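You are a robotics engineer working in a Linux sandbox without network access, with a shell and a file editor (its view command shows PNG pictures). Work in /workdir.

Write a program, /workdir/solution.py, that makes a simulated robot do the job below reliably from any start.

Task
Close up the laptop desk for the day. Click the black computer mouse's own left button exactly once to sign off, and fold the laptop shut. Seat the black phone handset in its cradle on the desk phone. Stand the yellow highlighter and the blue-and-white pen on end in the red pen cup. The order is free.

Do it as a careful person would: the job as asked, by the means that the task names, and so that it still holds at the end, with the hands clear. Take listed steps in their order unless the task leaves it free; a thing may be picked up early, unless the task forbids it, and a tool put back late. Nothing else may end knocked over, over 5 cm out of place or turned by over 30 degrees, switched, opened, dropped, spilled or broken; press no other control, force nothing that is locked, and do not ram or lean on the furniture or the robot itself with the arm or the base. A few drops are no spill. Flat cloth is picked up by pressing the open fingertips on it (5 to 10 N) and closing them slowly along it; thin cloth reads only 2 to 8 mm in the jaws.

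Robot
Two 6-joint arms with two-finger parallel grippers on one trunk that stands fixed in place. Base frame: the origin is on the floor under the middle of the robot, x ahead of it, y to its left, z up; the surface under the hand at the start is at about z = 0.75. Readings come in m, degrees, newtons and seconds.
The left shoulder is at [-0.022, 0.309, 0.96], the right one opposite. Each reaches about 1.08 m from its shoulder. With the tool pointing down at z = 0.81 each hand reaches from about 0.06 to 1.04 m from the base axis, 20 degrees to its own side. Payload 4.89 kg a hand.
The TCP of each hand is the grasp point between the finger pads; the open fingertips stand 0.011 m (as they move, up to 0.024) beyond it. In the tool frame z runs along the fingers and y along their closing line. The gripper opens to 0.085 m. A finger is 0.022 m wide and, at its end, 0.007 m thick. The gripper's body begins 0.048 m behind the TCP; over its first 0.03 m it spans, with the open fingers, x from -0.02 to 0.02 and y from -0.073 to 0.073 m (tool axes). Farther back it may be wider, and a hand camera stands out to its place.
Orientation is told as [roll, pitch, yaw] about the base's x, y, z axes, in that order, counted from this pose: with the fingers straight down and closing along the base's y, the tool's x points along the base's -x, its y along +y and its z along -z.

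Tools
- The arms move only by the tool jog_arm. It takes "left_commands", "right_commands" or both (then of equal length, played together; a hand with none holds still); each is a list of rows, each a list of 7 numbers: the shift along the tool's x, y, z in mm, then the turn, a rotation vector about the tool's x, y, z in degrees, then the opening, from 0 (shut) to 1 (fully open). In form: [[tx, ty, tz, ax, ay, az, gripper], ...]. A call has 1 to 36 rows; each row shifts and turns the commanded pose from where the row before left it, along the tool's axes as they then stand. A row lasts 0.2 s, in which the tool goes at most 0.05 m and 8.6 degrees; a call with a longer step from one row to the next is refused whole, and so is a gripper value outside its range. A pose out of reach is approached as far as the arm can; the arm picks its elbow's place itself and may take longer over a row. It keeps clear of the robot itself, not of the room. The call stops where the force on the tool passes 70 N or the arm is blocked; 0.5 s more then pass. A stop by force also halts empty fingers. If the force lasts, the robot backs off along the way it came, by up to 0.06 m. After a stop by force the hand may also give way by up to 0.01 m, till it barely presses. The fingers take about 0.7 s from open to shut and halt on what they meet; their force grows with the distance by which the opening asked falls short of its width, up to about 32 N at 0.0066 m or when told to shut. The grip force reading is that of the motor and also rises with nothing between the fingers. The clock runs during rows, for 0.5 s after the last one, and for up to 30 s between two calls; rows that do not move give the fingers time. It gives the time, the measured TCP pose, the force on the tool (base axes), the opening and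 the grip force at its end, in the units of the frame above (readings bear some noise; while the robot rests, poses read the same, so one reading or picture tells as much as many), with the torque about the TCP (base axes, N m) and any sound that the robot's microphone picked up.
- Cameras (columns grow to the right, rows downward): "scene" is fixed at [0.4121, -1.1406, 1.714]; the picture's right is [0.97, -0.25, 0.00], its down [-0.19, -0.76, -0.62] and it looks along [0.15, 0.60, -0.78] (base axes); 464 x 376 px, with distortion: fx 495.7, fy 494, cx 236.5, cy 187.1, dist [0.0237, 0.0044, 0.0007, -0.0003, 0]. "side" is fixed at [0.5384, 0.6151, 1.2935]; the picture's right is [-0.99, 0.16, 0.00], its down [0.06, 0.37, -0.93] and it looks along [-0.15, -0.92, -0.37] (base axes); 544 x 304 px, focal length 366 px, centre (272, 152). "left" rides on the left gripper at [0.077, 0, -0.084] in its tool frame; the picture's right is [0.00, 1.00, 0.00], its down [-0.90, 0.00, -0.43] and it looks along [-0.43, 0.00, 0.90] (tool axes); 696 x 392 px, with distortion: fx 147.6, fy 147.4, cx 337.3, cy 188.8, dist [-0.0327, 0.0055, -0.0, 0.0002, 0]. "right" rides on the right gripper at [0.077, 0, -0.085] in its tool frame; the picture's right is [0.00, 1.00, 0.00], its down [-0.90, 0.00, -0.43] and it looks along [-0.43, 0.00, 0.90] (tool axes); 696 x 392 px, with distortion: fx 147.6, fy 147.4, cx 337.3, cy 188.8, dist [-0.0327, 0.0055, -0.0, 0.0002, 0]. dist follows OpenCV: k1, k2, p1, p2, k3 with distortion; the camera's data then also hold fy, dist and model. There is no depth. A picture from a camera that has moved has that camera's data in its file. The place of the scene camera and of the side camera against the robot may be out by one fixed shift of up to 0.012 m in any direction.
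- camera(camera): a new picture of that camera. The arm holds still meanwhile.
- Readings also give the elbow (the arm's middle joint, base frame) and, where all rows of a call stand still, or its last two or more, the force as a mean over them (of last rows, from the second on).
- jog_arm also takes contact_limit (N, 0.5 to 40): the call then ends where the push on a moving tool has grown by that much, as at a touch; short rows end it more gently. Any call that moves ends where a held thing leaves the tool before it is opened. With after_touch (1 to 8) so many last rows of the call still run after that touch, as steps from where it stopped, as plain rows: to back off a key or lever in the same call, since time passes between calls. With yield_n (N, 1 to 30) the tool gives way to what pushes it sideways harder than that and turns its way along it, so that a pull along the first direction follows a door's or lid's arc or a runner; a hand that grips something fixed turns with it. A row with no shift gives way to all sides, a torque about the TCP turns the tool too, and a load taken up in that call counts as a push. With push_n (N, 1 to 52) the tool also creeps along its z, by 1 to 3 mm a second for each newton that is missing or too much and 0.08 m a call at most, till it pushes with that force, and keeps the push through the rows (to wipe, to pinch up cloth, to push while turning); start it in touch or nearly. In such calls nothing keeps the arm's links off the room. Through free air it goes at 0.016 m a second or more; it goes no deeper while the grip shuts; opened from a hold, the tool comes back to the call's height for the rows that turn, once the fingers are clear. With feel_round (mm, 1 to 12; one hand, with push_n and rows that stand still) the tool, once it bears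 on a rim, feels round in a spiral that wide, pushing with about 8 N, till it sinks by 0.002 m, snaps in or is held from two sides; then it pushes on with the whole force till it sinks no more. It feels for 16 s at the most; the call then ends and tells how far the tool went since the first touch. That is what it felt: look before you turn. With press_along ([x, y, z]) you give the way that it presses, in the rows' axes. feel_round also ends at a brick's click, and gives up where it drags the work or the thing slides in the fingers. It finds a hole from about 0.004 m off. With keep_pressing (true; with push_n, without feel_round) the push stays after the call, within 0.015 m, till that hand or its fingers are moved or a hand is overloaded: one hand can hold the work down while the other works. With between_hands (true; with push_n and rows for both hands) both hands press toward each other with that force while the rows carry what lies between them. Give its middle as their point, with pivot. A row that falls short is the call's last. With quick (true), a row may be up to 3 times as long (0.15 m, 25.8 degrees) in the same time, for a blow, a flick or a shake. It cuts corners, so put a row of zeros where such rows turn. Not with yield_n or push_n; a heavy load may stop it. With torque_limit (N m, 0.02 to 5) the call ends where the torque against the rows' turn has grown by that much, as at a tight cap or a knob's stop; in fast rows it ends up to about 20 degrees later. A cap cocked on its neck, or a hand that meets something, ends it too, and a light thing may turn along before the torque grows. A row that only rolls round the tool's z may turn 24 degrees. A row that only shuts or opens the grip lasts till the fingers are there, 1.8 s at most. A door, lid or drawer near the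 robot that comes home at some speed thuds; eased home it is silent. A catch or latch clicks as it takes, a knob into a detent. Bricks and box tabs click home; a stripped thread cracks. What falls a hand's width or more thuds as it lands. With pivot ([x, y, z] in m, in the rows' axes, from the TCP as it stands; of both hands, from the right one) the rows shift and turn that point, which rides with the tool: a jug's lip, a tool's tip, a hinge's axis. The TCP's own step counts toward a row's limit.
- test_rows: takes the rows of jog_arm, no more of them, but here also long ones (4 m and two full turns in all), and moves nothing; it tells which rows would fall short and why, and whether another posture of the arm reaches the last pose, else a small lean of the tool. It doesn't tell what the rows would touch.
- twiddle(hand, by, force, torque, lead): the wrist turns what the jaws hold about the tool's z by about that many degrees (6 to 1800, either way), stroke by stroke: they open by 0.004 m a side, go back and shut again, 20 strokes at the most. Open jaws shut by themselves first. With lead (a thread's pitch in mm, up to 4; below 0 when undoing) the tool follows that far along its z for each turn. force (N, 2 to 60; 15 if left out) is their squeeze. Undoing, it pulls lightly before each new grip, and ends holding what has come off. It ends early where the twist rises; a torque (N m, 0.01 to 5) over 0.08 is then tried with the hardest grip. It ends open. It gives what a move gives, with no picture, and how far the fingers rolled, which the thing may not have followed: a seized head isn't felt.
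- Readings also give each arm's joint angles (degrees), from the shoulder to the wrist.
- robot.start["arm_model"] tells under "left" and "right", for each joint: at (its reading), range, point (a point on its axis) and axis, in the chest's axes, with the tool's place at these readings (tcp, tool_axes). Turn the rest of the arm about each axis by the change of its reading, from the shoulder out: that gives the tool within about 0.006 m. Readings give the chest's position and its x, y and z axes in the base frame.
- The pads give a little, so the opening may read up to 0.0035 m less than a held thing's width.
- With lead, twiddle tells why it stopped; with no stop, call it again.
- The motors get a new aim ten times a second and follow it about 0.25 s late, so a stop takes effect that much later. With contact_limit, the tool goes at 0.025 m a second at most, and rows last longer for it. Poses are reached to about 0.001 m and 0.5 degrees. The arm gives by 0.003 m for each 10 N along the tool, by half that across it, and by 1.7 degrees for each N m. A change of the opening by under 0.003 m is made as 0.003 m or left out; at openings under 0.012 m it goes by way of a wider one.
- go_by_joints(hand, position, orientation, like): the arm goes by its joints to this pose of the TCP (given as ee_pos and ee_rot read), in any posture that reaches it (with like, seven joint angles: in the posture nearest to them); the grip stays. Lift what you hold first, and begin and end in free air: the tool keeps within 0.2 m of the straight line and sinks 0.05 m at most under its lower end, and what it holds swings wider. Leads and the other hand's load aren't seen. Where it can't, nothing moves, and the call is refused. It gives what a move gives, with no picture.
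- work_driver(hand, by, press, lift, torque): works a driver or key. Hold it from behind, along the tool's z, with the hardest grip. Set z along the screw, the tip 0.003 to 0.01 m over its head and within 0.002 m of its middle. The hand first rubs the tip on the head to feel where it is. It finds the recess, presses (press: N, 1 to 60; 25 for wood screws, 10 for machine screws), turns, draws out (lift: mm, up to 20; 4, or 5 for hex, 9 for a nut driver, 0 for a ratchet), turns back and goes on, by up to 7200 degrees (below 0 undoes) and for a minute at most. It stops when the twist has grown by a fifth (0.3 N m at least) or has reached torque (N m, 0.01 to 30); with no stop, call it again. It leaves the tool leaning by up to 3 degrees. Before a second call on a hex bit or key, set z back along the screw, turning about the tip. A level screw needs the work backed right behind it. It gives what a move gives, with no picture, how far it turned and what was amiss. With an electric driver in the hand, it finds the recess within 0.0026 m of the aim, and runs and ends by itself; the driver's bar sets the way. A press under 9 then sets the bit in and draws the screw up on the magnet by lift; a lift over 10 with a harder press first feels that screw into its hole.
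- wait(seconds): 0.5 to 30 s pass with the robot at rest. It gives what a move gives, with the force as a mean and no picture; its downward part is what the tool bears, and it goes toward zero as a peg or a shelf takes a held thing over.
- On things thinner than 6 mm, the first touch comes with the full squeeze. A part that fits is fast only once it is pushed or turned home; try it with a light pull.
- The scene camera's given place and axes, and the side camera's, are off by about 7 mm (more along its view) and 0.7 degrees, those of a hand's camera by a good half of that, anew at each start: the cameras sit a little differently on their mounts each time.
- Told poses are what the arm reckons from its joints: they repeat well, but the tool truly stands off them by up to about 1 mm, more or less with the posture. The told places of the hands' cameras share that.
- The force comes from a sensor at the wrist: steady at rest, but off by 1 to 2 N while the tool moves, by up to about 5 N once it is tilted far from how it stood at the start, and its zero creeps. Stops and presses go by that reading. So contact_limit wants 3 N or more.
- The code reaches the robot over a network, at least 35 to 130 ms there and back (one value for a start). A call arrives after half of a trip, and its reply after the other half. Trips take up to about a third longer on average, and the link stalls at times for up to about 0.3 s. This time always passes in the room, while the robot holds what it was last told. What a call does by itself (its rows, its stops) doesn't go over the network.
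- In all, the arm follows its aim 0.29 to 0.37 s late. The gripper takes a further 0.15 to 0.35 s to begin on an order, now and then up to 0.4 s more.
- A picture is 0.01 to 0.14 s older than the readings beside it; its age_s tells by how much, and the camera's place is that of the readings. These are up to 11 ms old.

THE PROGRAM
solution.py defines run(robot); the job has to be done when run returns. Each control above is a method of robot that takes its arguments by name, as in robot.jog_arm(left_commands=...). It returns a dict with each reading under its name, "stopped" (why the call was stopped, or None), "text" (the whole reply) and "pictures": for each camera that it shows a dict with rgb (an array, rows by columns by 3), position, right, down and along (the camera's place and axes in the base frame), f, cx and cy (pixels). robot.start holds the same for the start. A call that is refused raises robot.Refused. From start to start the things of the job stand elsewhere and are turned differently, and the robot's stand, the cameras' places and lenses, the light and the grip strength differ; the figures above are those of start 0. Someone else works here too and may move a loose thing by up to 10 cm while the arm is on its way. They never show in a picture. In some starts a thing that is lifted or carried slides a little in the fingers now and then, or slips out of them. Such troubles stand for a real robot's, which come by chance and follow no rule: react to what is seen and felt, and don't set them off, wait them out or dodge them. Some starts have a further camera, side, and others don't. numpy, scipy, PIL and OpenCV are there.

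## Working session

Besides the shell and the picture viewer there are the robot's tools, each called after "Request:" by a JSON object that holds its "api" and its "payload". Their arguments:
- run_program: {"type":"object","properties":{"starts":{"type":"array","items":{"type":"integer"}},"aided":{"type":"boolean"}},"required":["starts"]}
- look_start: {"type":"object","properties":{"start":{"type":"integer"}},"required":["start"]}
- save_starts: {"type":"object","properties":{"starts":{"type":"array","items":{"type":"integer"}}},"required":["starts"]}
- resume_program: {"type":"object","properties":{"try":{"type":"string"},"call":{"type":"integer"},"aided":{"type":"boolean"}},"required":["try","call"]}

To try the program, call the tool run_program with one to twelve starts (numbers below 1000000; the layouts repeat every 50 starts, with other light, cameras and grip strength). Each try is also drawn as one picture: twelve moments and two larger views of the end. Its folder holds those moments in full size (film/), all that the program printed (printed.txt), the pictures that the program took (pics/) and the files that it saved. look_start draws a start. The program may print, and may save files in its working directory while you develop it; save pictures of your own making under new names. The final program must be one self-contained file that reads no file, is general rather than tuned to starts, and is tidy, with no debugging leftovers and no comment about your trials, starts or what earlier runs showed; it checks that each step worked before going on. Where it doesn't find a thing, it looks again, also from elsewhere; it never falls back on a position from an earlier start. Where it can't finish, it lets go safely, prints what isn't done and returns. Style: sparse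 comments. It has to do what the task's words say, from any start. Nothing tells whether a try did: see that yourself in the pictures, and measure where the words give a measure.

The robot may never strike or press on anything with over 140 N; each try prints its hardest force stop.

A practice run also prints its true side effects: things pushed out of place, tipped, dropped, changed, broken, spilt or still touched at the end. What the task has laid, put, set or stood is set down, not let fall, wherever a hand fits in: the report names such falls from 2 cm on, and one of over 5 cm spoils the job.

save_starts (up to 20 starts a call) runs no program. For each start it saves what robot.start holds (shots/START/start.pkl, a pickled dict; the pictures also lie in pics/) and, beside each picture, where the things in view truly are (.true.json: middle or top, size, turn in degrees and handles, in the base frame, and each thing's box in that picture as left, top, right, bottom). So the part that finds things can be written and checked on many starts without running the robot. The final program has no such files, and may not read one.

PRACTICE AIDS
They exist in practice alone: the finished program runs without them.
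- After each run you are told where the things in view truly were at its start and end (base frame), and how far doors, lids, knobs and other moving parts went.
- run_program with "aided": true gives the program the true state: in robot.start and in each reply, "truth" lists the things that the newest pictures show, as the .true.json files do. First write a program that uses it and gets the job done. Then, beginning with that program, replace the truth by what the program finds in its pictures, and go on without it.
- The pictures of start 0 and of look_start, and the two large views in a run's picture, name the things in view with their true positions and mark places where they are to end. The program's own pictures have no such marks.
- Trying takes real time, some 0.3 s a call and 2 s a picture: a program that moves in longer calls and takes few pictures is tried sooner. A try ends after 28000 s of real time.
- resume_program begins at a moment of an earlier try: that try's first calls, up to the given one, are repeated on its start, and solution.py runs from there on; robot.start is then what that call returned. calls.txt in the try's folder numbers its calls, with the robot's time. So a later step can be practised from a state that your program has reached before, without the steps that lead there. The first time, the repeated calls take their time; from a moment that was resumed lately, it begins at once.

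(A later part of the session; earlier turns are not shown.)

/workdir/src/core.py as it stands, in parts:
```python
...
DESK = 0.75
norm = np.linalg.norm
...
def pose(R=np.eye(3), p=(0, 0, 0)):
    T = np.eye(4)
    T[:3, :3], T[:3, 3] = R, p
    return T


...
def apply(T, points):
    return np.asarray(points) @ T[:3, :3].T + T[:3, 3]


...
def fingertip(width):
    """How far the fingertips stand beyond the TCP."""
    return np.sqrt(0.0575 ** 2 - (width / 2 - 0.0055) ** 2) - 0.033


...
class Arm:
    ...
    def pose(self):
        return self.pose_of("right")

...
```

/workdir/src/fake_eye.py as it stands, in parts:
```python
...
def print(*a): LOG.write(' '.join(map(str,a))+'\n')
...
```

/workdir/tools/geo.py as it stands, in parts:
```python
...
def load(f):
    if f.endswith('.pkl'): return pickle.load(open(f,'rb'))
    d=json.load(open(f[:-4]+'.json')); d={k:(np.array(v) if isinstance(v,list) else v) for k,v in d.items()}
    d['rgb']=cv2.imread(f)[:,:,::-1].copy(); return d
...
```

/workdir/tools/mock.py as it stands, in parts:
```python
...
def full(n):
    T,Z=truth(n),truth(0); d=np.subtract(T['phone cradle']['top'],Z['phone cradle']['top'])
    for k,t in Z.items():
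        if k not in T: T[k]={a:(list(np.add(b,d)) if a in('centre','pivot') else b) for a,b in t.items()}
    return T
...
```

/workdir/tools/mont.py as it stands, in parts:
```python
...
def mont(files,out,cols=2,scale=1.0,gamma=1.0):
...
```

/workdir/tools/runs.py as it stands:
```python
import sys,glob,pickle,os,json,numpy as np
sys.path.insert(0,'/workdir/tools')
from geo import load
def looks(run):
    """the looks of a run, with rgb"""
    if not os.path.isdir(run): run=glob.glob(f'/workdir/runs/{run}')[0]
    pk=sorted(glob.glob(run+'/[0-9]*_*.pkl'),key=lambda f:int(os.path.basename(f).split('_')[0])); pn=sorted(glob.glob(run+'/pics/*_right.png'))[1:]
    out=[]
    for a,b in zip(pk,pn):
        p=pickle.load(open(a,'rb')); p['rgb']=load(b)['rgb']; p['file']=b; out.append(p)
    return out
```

```bash
cd /workdir
python3 - <<'E'
import sys; sys.path.insert(0,'tools')
from runs import *; from mont import mont
ims=[]
for r in('009_start3','009_start6'):
    L=looks(r); ims+=[p['rgb'][:,:,::-1] for p in L[:6]]
mont(ims,'v/a.png',3,0.95)
mont([looks(r)[1]['rgb'][:,:,::-1] for r in sorted(glob.glob('runs/00[89]_*'))[:12]],'v/b.png',3,0.8)
E
```

```text
(no output)
```

View /workdir/v/a.png

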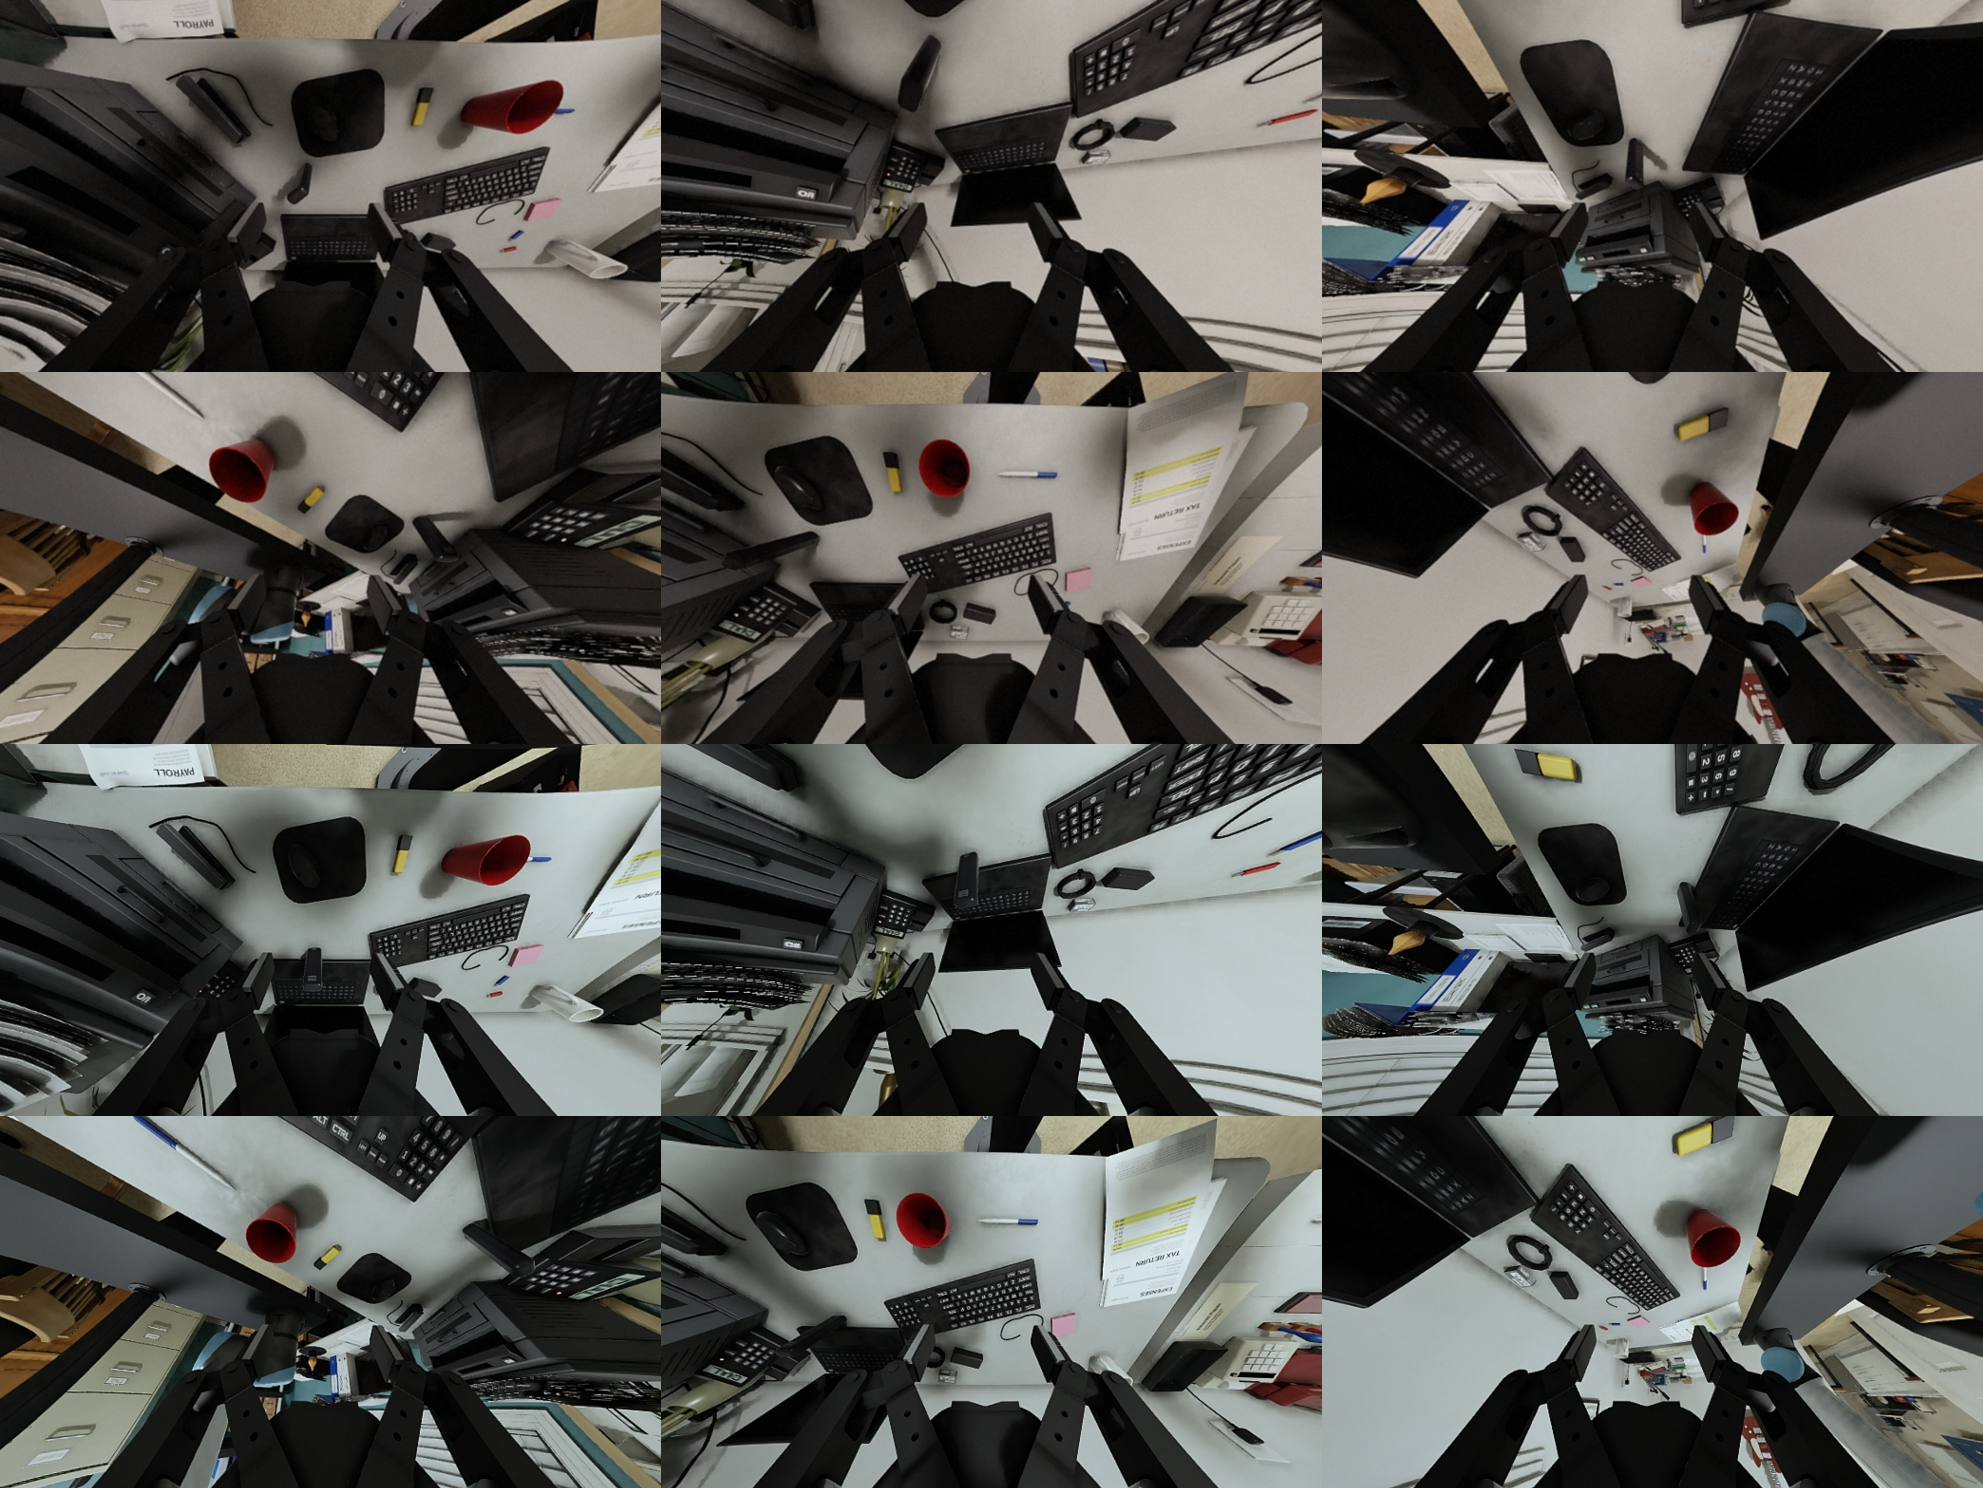

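View /workdir/v/b.png

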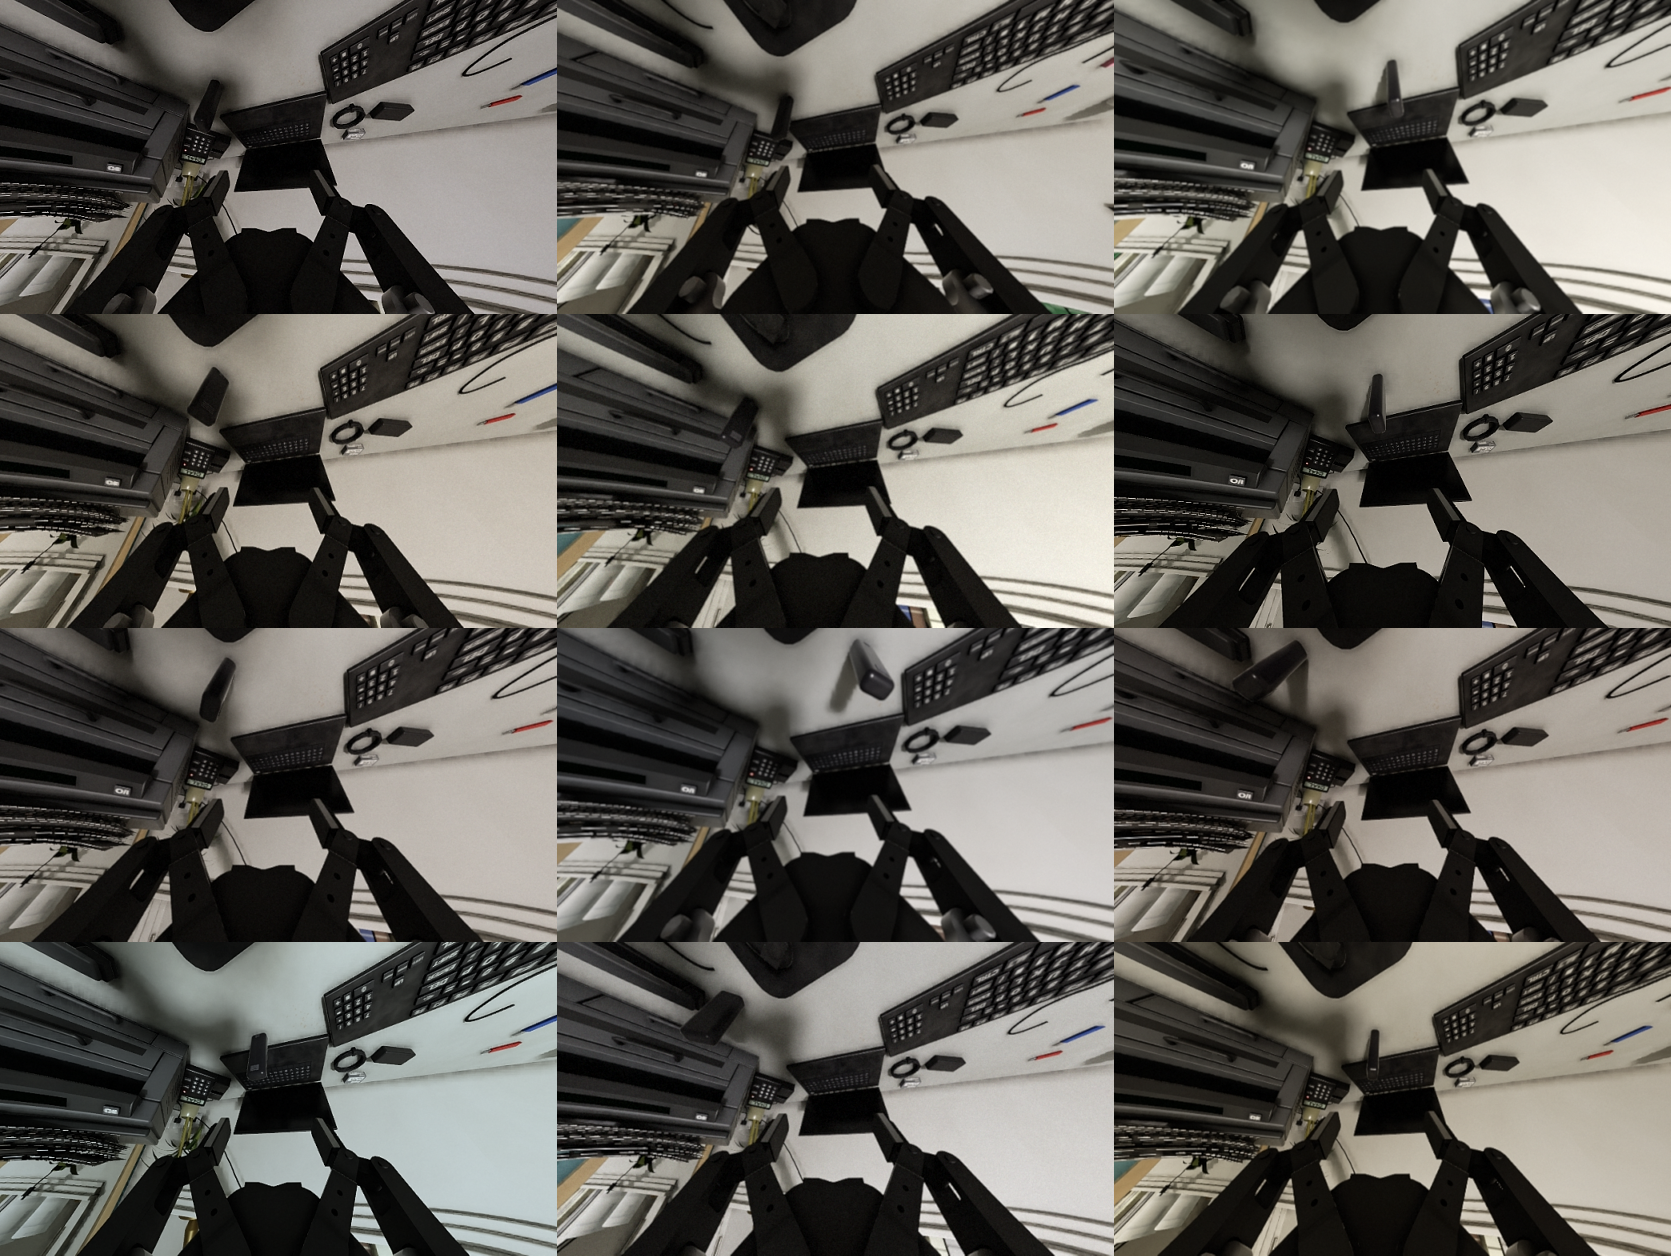

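```bash
cd /workdir && cat > src/view.py <<'E'


# ---------------------------------------------------------------- pictures

def corners(half):
    return np.array(list(product((-1, 1), repeat=3))) * half


def hand_parts(width):
    """Convex pieces that cover the gripper, in the tool's frame."""
    a, e = width / 2, fingertip(width)
    finger = [(0.012, a - 0.001, e + 0.001), (0.012, a + 0.009, e + 0.001), (0.012, a + 0.012, e - 0.04), (0.012, a - 0.001, e - 0.04)]
    links = [(0.021, a - 0.001, e - 0.038), (0.016, a + 0.033, e - 0.043), (0.021, 0.004, -0.075), (0.016, 0.08, -0.09)]
    body = [(0.03, 0.022, -0.052), (0.03, -0.022, -0.052), (0.04, 0.04, -0.1), (0.04, -0.04, -0.1)]
    return [np.vstack([part * (x, y, 1) for x in (1, -1)]) for part in np.array([finger, links, body]) for y in (1, -1)]


class View:
    """A picture of the hand's camera, split into layers that read NaN where the gripper is in the way."""

    def __init__(self, picture, tool, width, mount):
        axes = np.transpose([picture["right"], picture["down"], picture["along"]])
        self.told = pose(Rotation.from_matrix(axes).as_matrix(), picture["position"])
        self.tool, self.mount = tool, mount
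        self.focal = np.array([picture["f"], picture.get("fy", picture["f"])])
        self.centre = np.array([picture["cx"], picture["cy"]])
        self.lens = picture.get("dist", np.zeros(5))
        rgb = picture["rgb"].astype(np.float32)
        hidden = np.zeros(rgb.shape[:2], np.uint8)
        for part in hand_parts(width):
            cv2.fillConvexPoly(hidden, cv2.convexHull(np.int32(self.project(apply(tool, part)))), 1)
        hidden = cv2.dilate(hidden, np.ones((5, 5))) > 0
        grey = rgb.mean(2)
        plain = ~hidden & (np.ptp(rgb, axis=2) < 0.2 * grey)
        rgb /= np.median(rgb[plain & (grey >= np.percentile(grey[plain], 80))], axis=0)
        rgb[hidden] = np.nan
        r, g, b = rgb.transpose(2, 0, 1)
        self.layers = {"light": rgb.mean(2), "red": (r - np.maximum(g, b)) / (r + 0.2),
                       "yellow": (np.minimum(r, g) - b) / (g + 0.3), "blue": (b - np.maximum(r, g)) / (b + 0.2)}
        self.layers["log"] = np.log(self.layers["light"] + 0.05)

    @property
    def camera(self):
        return self.told @ self.mount

    @property
    def origin(self):
        return self.camera[:3, 3]

    def ideal(self, points):
        local = apply(np.linalg.inv(self.camera), points)
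        return local[..., :2] / np.maximum(local[..., 2:], 1e-4)

    def project(self, points):
        xy = self.ideal(points)
        square = np.minimum((xy ** 2).sum(-1, keepdims=True), 12)
        k1, k2, p1, p2, k3 = self.lens
        scale = 1 + square * (k1 + square * (k2 + square * k3)) + 2 * (xy @ (p2, p1))[..., None]
        return np.clip((xy * scale + square * (p2, p1)) * self.focal + self.centre, -4000, 4000)

    def read(self, layer, pixels):
        grid = np.float32(pixels).reshape(-1, pixels.shape[-2], 2)
        return cv2.remap(self.layers[layer], grid, None, cv2.INTER_LINEAR, borderValue=np.nan).reshape(pixels.shape[:-1])

    def sample(self, layer, points):
        return self.read(layer, self.project(points))


class Grid:
    """A level sheet of points."""

    def __init__(self, low, high, step):
        self.low, self.step = np.array(low), step
        self.xy = np.stack(np.meshgrid(*(np.arange(a, b, step) for a, b in zip(low, high))), -1)

    def at(self, z):
        return np.dstack([self.xy, np.full(self.xy.shape[:2], z)])

    def point(self, cell, z):
        return np.r_[self.low + self.step * np.asarray(cell), z]


def matches(views):
    """Spots on the desk that two views share, each as placed by either view."""
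    grid, z = Grid((0.15, -0.95), (1.05, 0.25), 0.002), DESK + 0.015
    sheets = []
    for view in views:
        sheet = view.sample("log", grid.at(z))
        seen = np.isfinite(sheet) & (norm(grid.xy - view.origin[:2], axis=2) < 1.5 * (view.origin[2] - z))
        sheet = cv2.GaussianBlur(np.nan_to_num(sheet), (0, 0), 0.8)
        sheet = np.uint8(np.clip(128 + 110 * (sheet - cv2.GaussianBlur(sheet, (0, 0), 6)), 0, 255))
        sheets.append((sheet, cv2.erode(np.uint8(seen), np.ones((17, 17)))))
    for i, j in combinations(range(len(views)), 2):
        (A, seen_a), (B, seen_b) = sheets[i], sheets[j]
        a = cv2.goodFeaturesToTrack(A, 120, 0.08, 6, mask=seen_a & seen_b, blockSize=7)
        if a is None:
            continue
        b = cv2.calcOpticalFlowPyrLK(A, B, a, None, winSize=(15, 15), maxLevel=2)[0]
        back = cv2.calcOpticalFlowPyrLK(B, A, b, None, winSize=(15, 15), maxLevel=2)[0]
        for p, q, r in zip(a[:, 0], b[:, 0], back[:, 0]):
            if norm(p - r) < 0.3 and norm(p - q) < 10:
                patches = cv2.getRectSubPix(A, (13, 13), p), cv2.getRectSubPix(B, (13, 13), q)
                if cv2.matchTemplate(*patches, cv2.TM_CCOEFF_NORMED)[0, 0] > 0.85:
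                    yield (views[i].told, views[j].told), (apply(np.linalg.inv(views[i].camera), grid.point(p, z)),
                                                           apply(np.linalg.inv(views[j].camera), grid.point(q, z)))


def nudge(x):
    """A pose from a shift in mm and a turn in degrees."""
    return pose(Rotation.from_rotvec(x[3:], degrees=True).as_matrix(), np.divide(x[:3], 1000))


def find_mount(views):
    """How the camera sits on the hand: the offset at which the rays to shared spots meet."""
    pairs = list(matches(views))
    if len(pairs) < 20:
        return np.eye(4)
    told, rays = (np.array(column) for column in zip(*pairs))
    rays /= norm(rays, axis=2, keepdims=True)

    def misses(x):
        cameras = told @ nudge(x)
        u, v = np.einsum("nkij,nkj->kni", cameras[..., :3, :3], rays)
        base = cameras[:, 1, :3, 3] - cameras[:, 0, :3, 3]
        gap = (np.cross(u, v) * base).sum(1) / np.hypot(norm(np.cross(base, u), axis=1), norm(np.cross(base, v), axis=1))
        return np.r_[gap / 0.0014, x[:3] / 4, x[3:] / 0.4]

    rough = least_squares(misses, np.zeros(6), loss="soft_l1", f_scale=3).x
    return nudge(least_squares(misses, rough, loss="cauchy").x)
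E
cat > tools/vt.py <<'E'
"""test helpers: builds the module from src and loads runs as Views"""
import sys,types,time,warnings; sys.path.insert(0,'/workdir/tools')
from runs import *; from mont import mont
import cv2
src=''.join(open(f'/workdir/src/{n}.py').read() for n in('core','view','vision') if os.path.exists(f'/workdir/src/{n}.py'))
open('/tmp/vmod.py','w').write(src); sys.path.insert(0,'/tmp'); from vmod import *; import vmod
np.set_printoptions(precision=1,suppress=True,linewidth=200)
RUNS=sorted(glob.glob('/workdir/runs/00[89]_*'))
def mount_of(run,L):
    f='/workdir/v/mount_'+os.path.basename(run)+'.npy'
    if not os.path.exists(f): np.save(f,find_mount([View(p,p['pose'],p['width'],np.eye(4)) for p in L if p['tag']=='survey']))
    return np.load(f)
def views(run,tags=None):
    L=looks(run); M=mount_of(run,L); out=[]
    for p in L:
        if tags is None or p['tag'] in tags:
            v=View(p,p['pose'],p['width'],M); v.p=p; v.tag=p['tag']; v.truth=p['truth']; out.append(v)
    return out
def six(M): return np.r_[M[:3,3]*1000,Rotation.from_matrix(M[:3,:3]).as_rotvec(degrees=True)*10]
def show(v,gamma=.6): return (255*(v.p['rgb'][:,:,::-1]/255.)**gamma).astype(np.uint8)
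def zoom(v,X,half=50,s=4,pts=(),gamma=.6,gain=1):
    c=v.project(np.array(X)).astype(int)-half; im=cv2.warpAffine(v.p['rgb'][:,:,::-1],np.array([[s,0,(.5-c[0])*s-.5],[0,s,(.5-c[1])*s-.5]],float),(2*half*s,2*half*s),flags=cv2.INTER_CUBIC)
    im=(255*np.clip(im/255.*gain,0,1)**gamma).astype(np.uint8)
    for P,col in pts:
        for q in (v.project(np.array(P).reshape(-1,3))-c+.5)*s: cv2.circle(im,tuple(q.astype(int)),1,col,-1)
    return im
E
cat > v/t.py <<'E'
import sys; sys.path.insert(0,'tools')
from vt import *
for r in RUNS:
    L=looks(r); mk=lambda S:[View(p,p['pose'],p['width'],np.eye(4)) for p in S]
    t=time.time(); V=mk(L[:6]); M=find_mount(V); t=time.time()-t
    B=mk([p for p in L[6:] if p['tag'] in('mouse','laptop shut','phone','handset','cup','pen','highlighter')][:12])
    print(r[-10:],six(M),six(find_mount(B)),six(find_mount(V+B)),len(list(matches(V))),round(t,1))
V=views(RUNS[1]); ims=[]
for i in(0,9,17,28,37,29):
    im=show(V[i]); im[np.isnan(V[i].layers['light']),2]=160; ims.append(im)
mont(ims,'v/a.png',2)
E
python3 v/t.py
```

```text
008_start0 [ 0.8  1.8 -5.4 -0.5  1.3  1.6] [ 1.1 -4.1  1.9 -0.3  1.   1.7] [ 0.9  1.7 -5.4 -0.6  1.1  1.7] 543 0.9
008_start1 [-3.3  5.2 -7.9 -4.2  5.2  3.3] [-2.9  4.3 -4.9 -3.2  4.3  3.1] [-3.4  5.4 -7.5 -4.1  5.   3.3] 395 0.7
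008_start2 [ 2.8  1.2 -6.1 -0.6 -4.   3.1] [ 2.1  0.3 -5.1 -1.6 -3.2  3.6] [ 2.   0.4 -5.8 -1.4 -2.8  3.5] 357 0.6
09_start11 [ 0.3 -1.  -5.8  4.5  2.4 -4. ] [ 0.8 -0.9 -3.8  6.2  1.9 -5.1] [ 0.3 -1.3 -5.8  4.1  2.5 -4. ] 507 0.6
09_start12 [ 2.  -0.2 -1.1 -3.1  1.4  0.6] [ 4.2 -1.9  0.6 -2.8 -0.4  1.6] [ 3.8 -0.9 -1.9 -2.7 -0.1  0.8] 394 0.6
09_start13 [0.3 0.9 5.7 3.1 4.3 2.4] [ 0.8 -0.6  7.3  2.   2.3  3.3] [0.4 0.4 5.9 3.1 3.9 2.5] 443 0.6
009_start3 [ 3.9  3.8  3.2  3.8  2.9 -3.1] [ 4.5  9.2 -4.7  4.6 -2.4  5. ] [ 3.6  3.3  3.   3.5  3.  -2.5] 427 0.6
009_start4 [-0.5  3.9 -5.1 -2.3  2.6 -0.7] [-0.4  1.6 -1.  -1.1  1.1  2.3] [-0.4  3.8 -4.9 -2.2  2.6 -0.8] 319 0.8
009_start5 [-3.4 -0.4 -2.4  1.1  3.2  1.9] [-2.5 -0.8 -2.1 -0.7  1.9  1. ] [-2.9 -0.6 -2.2  0.1  2.8  1.5] 423 0.7
009_start6 [-2.5 -3.4 -2.7  0.8  4.5 -4.9] [ -1.5 -48.4  57.7   1.7  -1.7   4.7] [-2.6 -3.7 -2.8  0.6  4.8 -4.8] 528 0.6
009_start7 [-2.7  1.5  0.7  1.4 -2.7  1. ] [-1.9  1.5  1.7  3.4 -5.1  2.4] [-2.6  1.1  0.5  1.1 -3.   1.2] 366 0.6
009_start8 [2.  3.7 0.  2.1 3.5 0.9] [2.1 1.4 1.8 0.  2.5 1. ] [1.7 2.8 0.2 0.7 3.2 1.1] 395 0.6
009_start9 [ 3.6 -0.1  0.3 -0.6 -3.8 -2.2] [ 3.1  0.1  1.5  0.6 -3.4 -1.6] [ 3.3 -0.   0.5 -0.4 -3.7 -2. ] 417 0.6
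```

View /workdir/v/a.png

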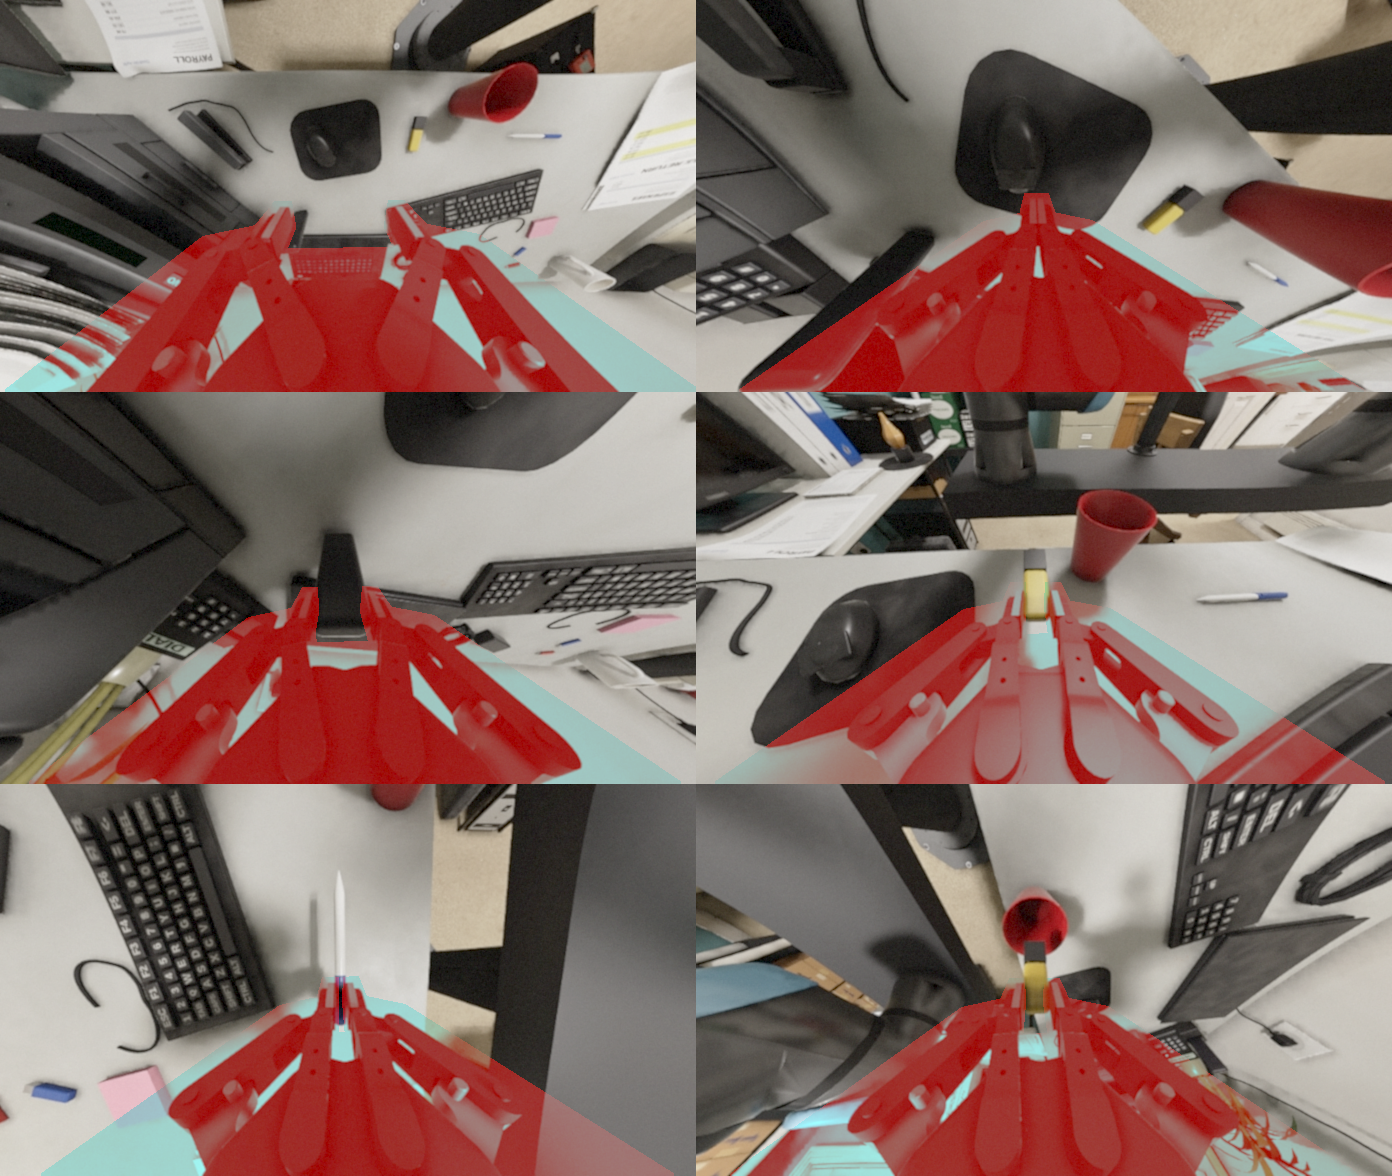

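```bash
cd /workdir && ls -la . src tools exp runs | head -100 && cat build.sh
```

```text
.:
total 84
drwxr-xr-x 10 agent agent  4096 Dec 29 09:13 .
drwxr-xr-x 22 root  root   4096 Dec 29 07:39 ..
-rwxr-xr-x  1 agent agent    84 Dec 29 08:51 build.sh
drwxr-xr-x  2 agent agent  4096 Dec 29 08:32 exp
drwxr-xr-x  2 agent agent  4096 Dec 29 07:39 pics
drwxr-xr-x 20 agent agent  4096 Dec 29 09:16 runs
drwxr-xr-x 42 agent agent  4096 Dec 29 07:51 shots
-rw-r--r--  1 agent agent 34957 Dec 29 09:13 solution.py
drwxr-xr-x  2 agent agent  4096 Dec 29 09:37 src
drwxr-xr-x  3 agent agent  4096 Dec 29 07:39 start0
drwxr-xr-x  2 agent agent  4096 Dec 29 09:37 tools
drwxr-xr-x  2 agent agent  4096 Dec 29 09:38 v

exp:
total 32
drwxr-xr-x  2 agent agent 4096 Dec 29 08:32 .
drwxr-xr-x 10 agent agent 4096 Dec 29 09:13 ..
-rw-r--r--  1 agent agent  805 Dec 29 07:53 e1.py
-rw-r--r--  1 agent agent 2286 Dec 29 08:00 e2.py
-rw-r--r--  1 agent agent 1213 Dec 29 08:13 e3.py
-rw-r--r--  1 agent agent  561 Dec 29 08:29 e4.py
-rw-r--r--  1 agent agent 1193 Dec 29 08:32 e5.py
-rw-r--r--  1 agent agent 2232 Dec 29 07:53 lib.py

runs:
total 80
drwxr-xr-x 20 agent agent 4096 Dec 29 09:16 .
drwxr-xr-x 10 agent agent 4096 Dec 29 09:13 ..
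drwxr-xr-x  4 agent agent 4096 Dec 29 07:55 003_start0
drwxr-xr-x  4 agent agent 4096 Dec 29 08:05 004_start0
drwxr-xr-x  4 agent agent 4096 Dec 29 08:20 005_start0
drwxr-xr-x  4 agent agent 4096 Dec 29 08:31 006_start0
drwxr-xr-x  4 agent agent 4096 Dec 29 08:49 007_start0
drwxr-xr-x  4 agent agent 4096 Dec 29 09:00 008_start0
drwxr-xr-x  4 agent agent 4096 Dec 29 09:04 008_start1
drwxr-xr-x  4 agent agent 4096 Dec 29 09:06 008_start2
drwxr-xr-x  4 agent agent 4096 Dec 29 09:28 009_start11
drwxr-xr-x  4 agent agent 4096 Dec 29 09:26 009_start12
drwxr-xr-x  4 agent agent 4096 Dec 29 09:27 009_start13
drwxr-xr-x  4 agent agent 4096 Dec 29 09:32 009_start3
drwxr-xr-x  4 agent agent 4096 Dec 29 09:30 009_start4
drwxr-xr-x  4 agent agent 4096 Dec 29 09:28 009_start5
drwxr-xr-x  4 agent agent 4096 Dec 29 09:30 009_start6
drwxr-xr-x  4 agent agent 4096 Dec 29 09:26 009_start7
drwxr-xr-x  4 agent agent 4096 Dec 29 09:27 009_start8
drwxr-xr-x  4 agent agent 4096 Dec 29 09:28 009_start9

src:
total 56
drwxr-xr-x  2 agent agent  4096 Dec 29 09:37 .
drwxr-xr-x 10 agent agent  4096 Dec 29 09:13 ..
-rw-r--r--  1 agent agent 12535 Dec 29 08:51 core.py
-rw-r--r--  1 agent agent  2612 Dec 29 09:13 fake_eye.py
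-rw-r--r--  1 agent agent 19810 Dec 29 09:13 job.py
-rw-r--r--  1 agent agent  6092 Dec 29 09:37 view.py

tools:
total 40
drwxr-xr-x  2 agent agent 4096 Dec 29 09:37 .
drwxr-xr-x 10 agent agent 4096 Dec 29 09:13 ..
-rw-r--r--  1 agent agent 3369 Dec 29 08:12 ba.py
-rw-r--r--  1 agent agent 2511 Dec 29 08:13 geo.py
-rw-r--r--  1 agent agent 1696 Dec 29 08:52 mock.py
-rw-r--r--  1 agent agent  332 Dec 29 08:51 mockrun.py
-rw-r--r--  1 agent agent  692 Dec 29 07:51 mont.py
-rw-r--r--  1 agent agent  518 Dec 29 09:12 runs.py
-rw-r--r--  1 agent agent 1023 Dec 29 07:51 tab.py
-rw-r--r--  1 agent agent 1627 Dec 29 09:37 vt.py
#!/bin/sh
cd /workdir; cat src/core.py src/${1:-vision}.py src/job.py > solution.py
```

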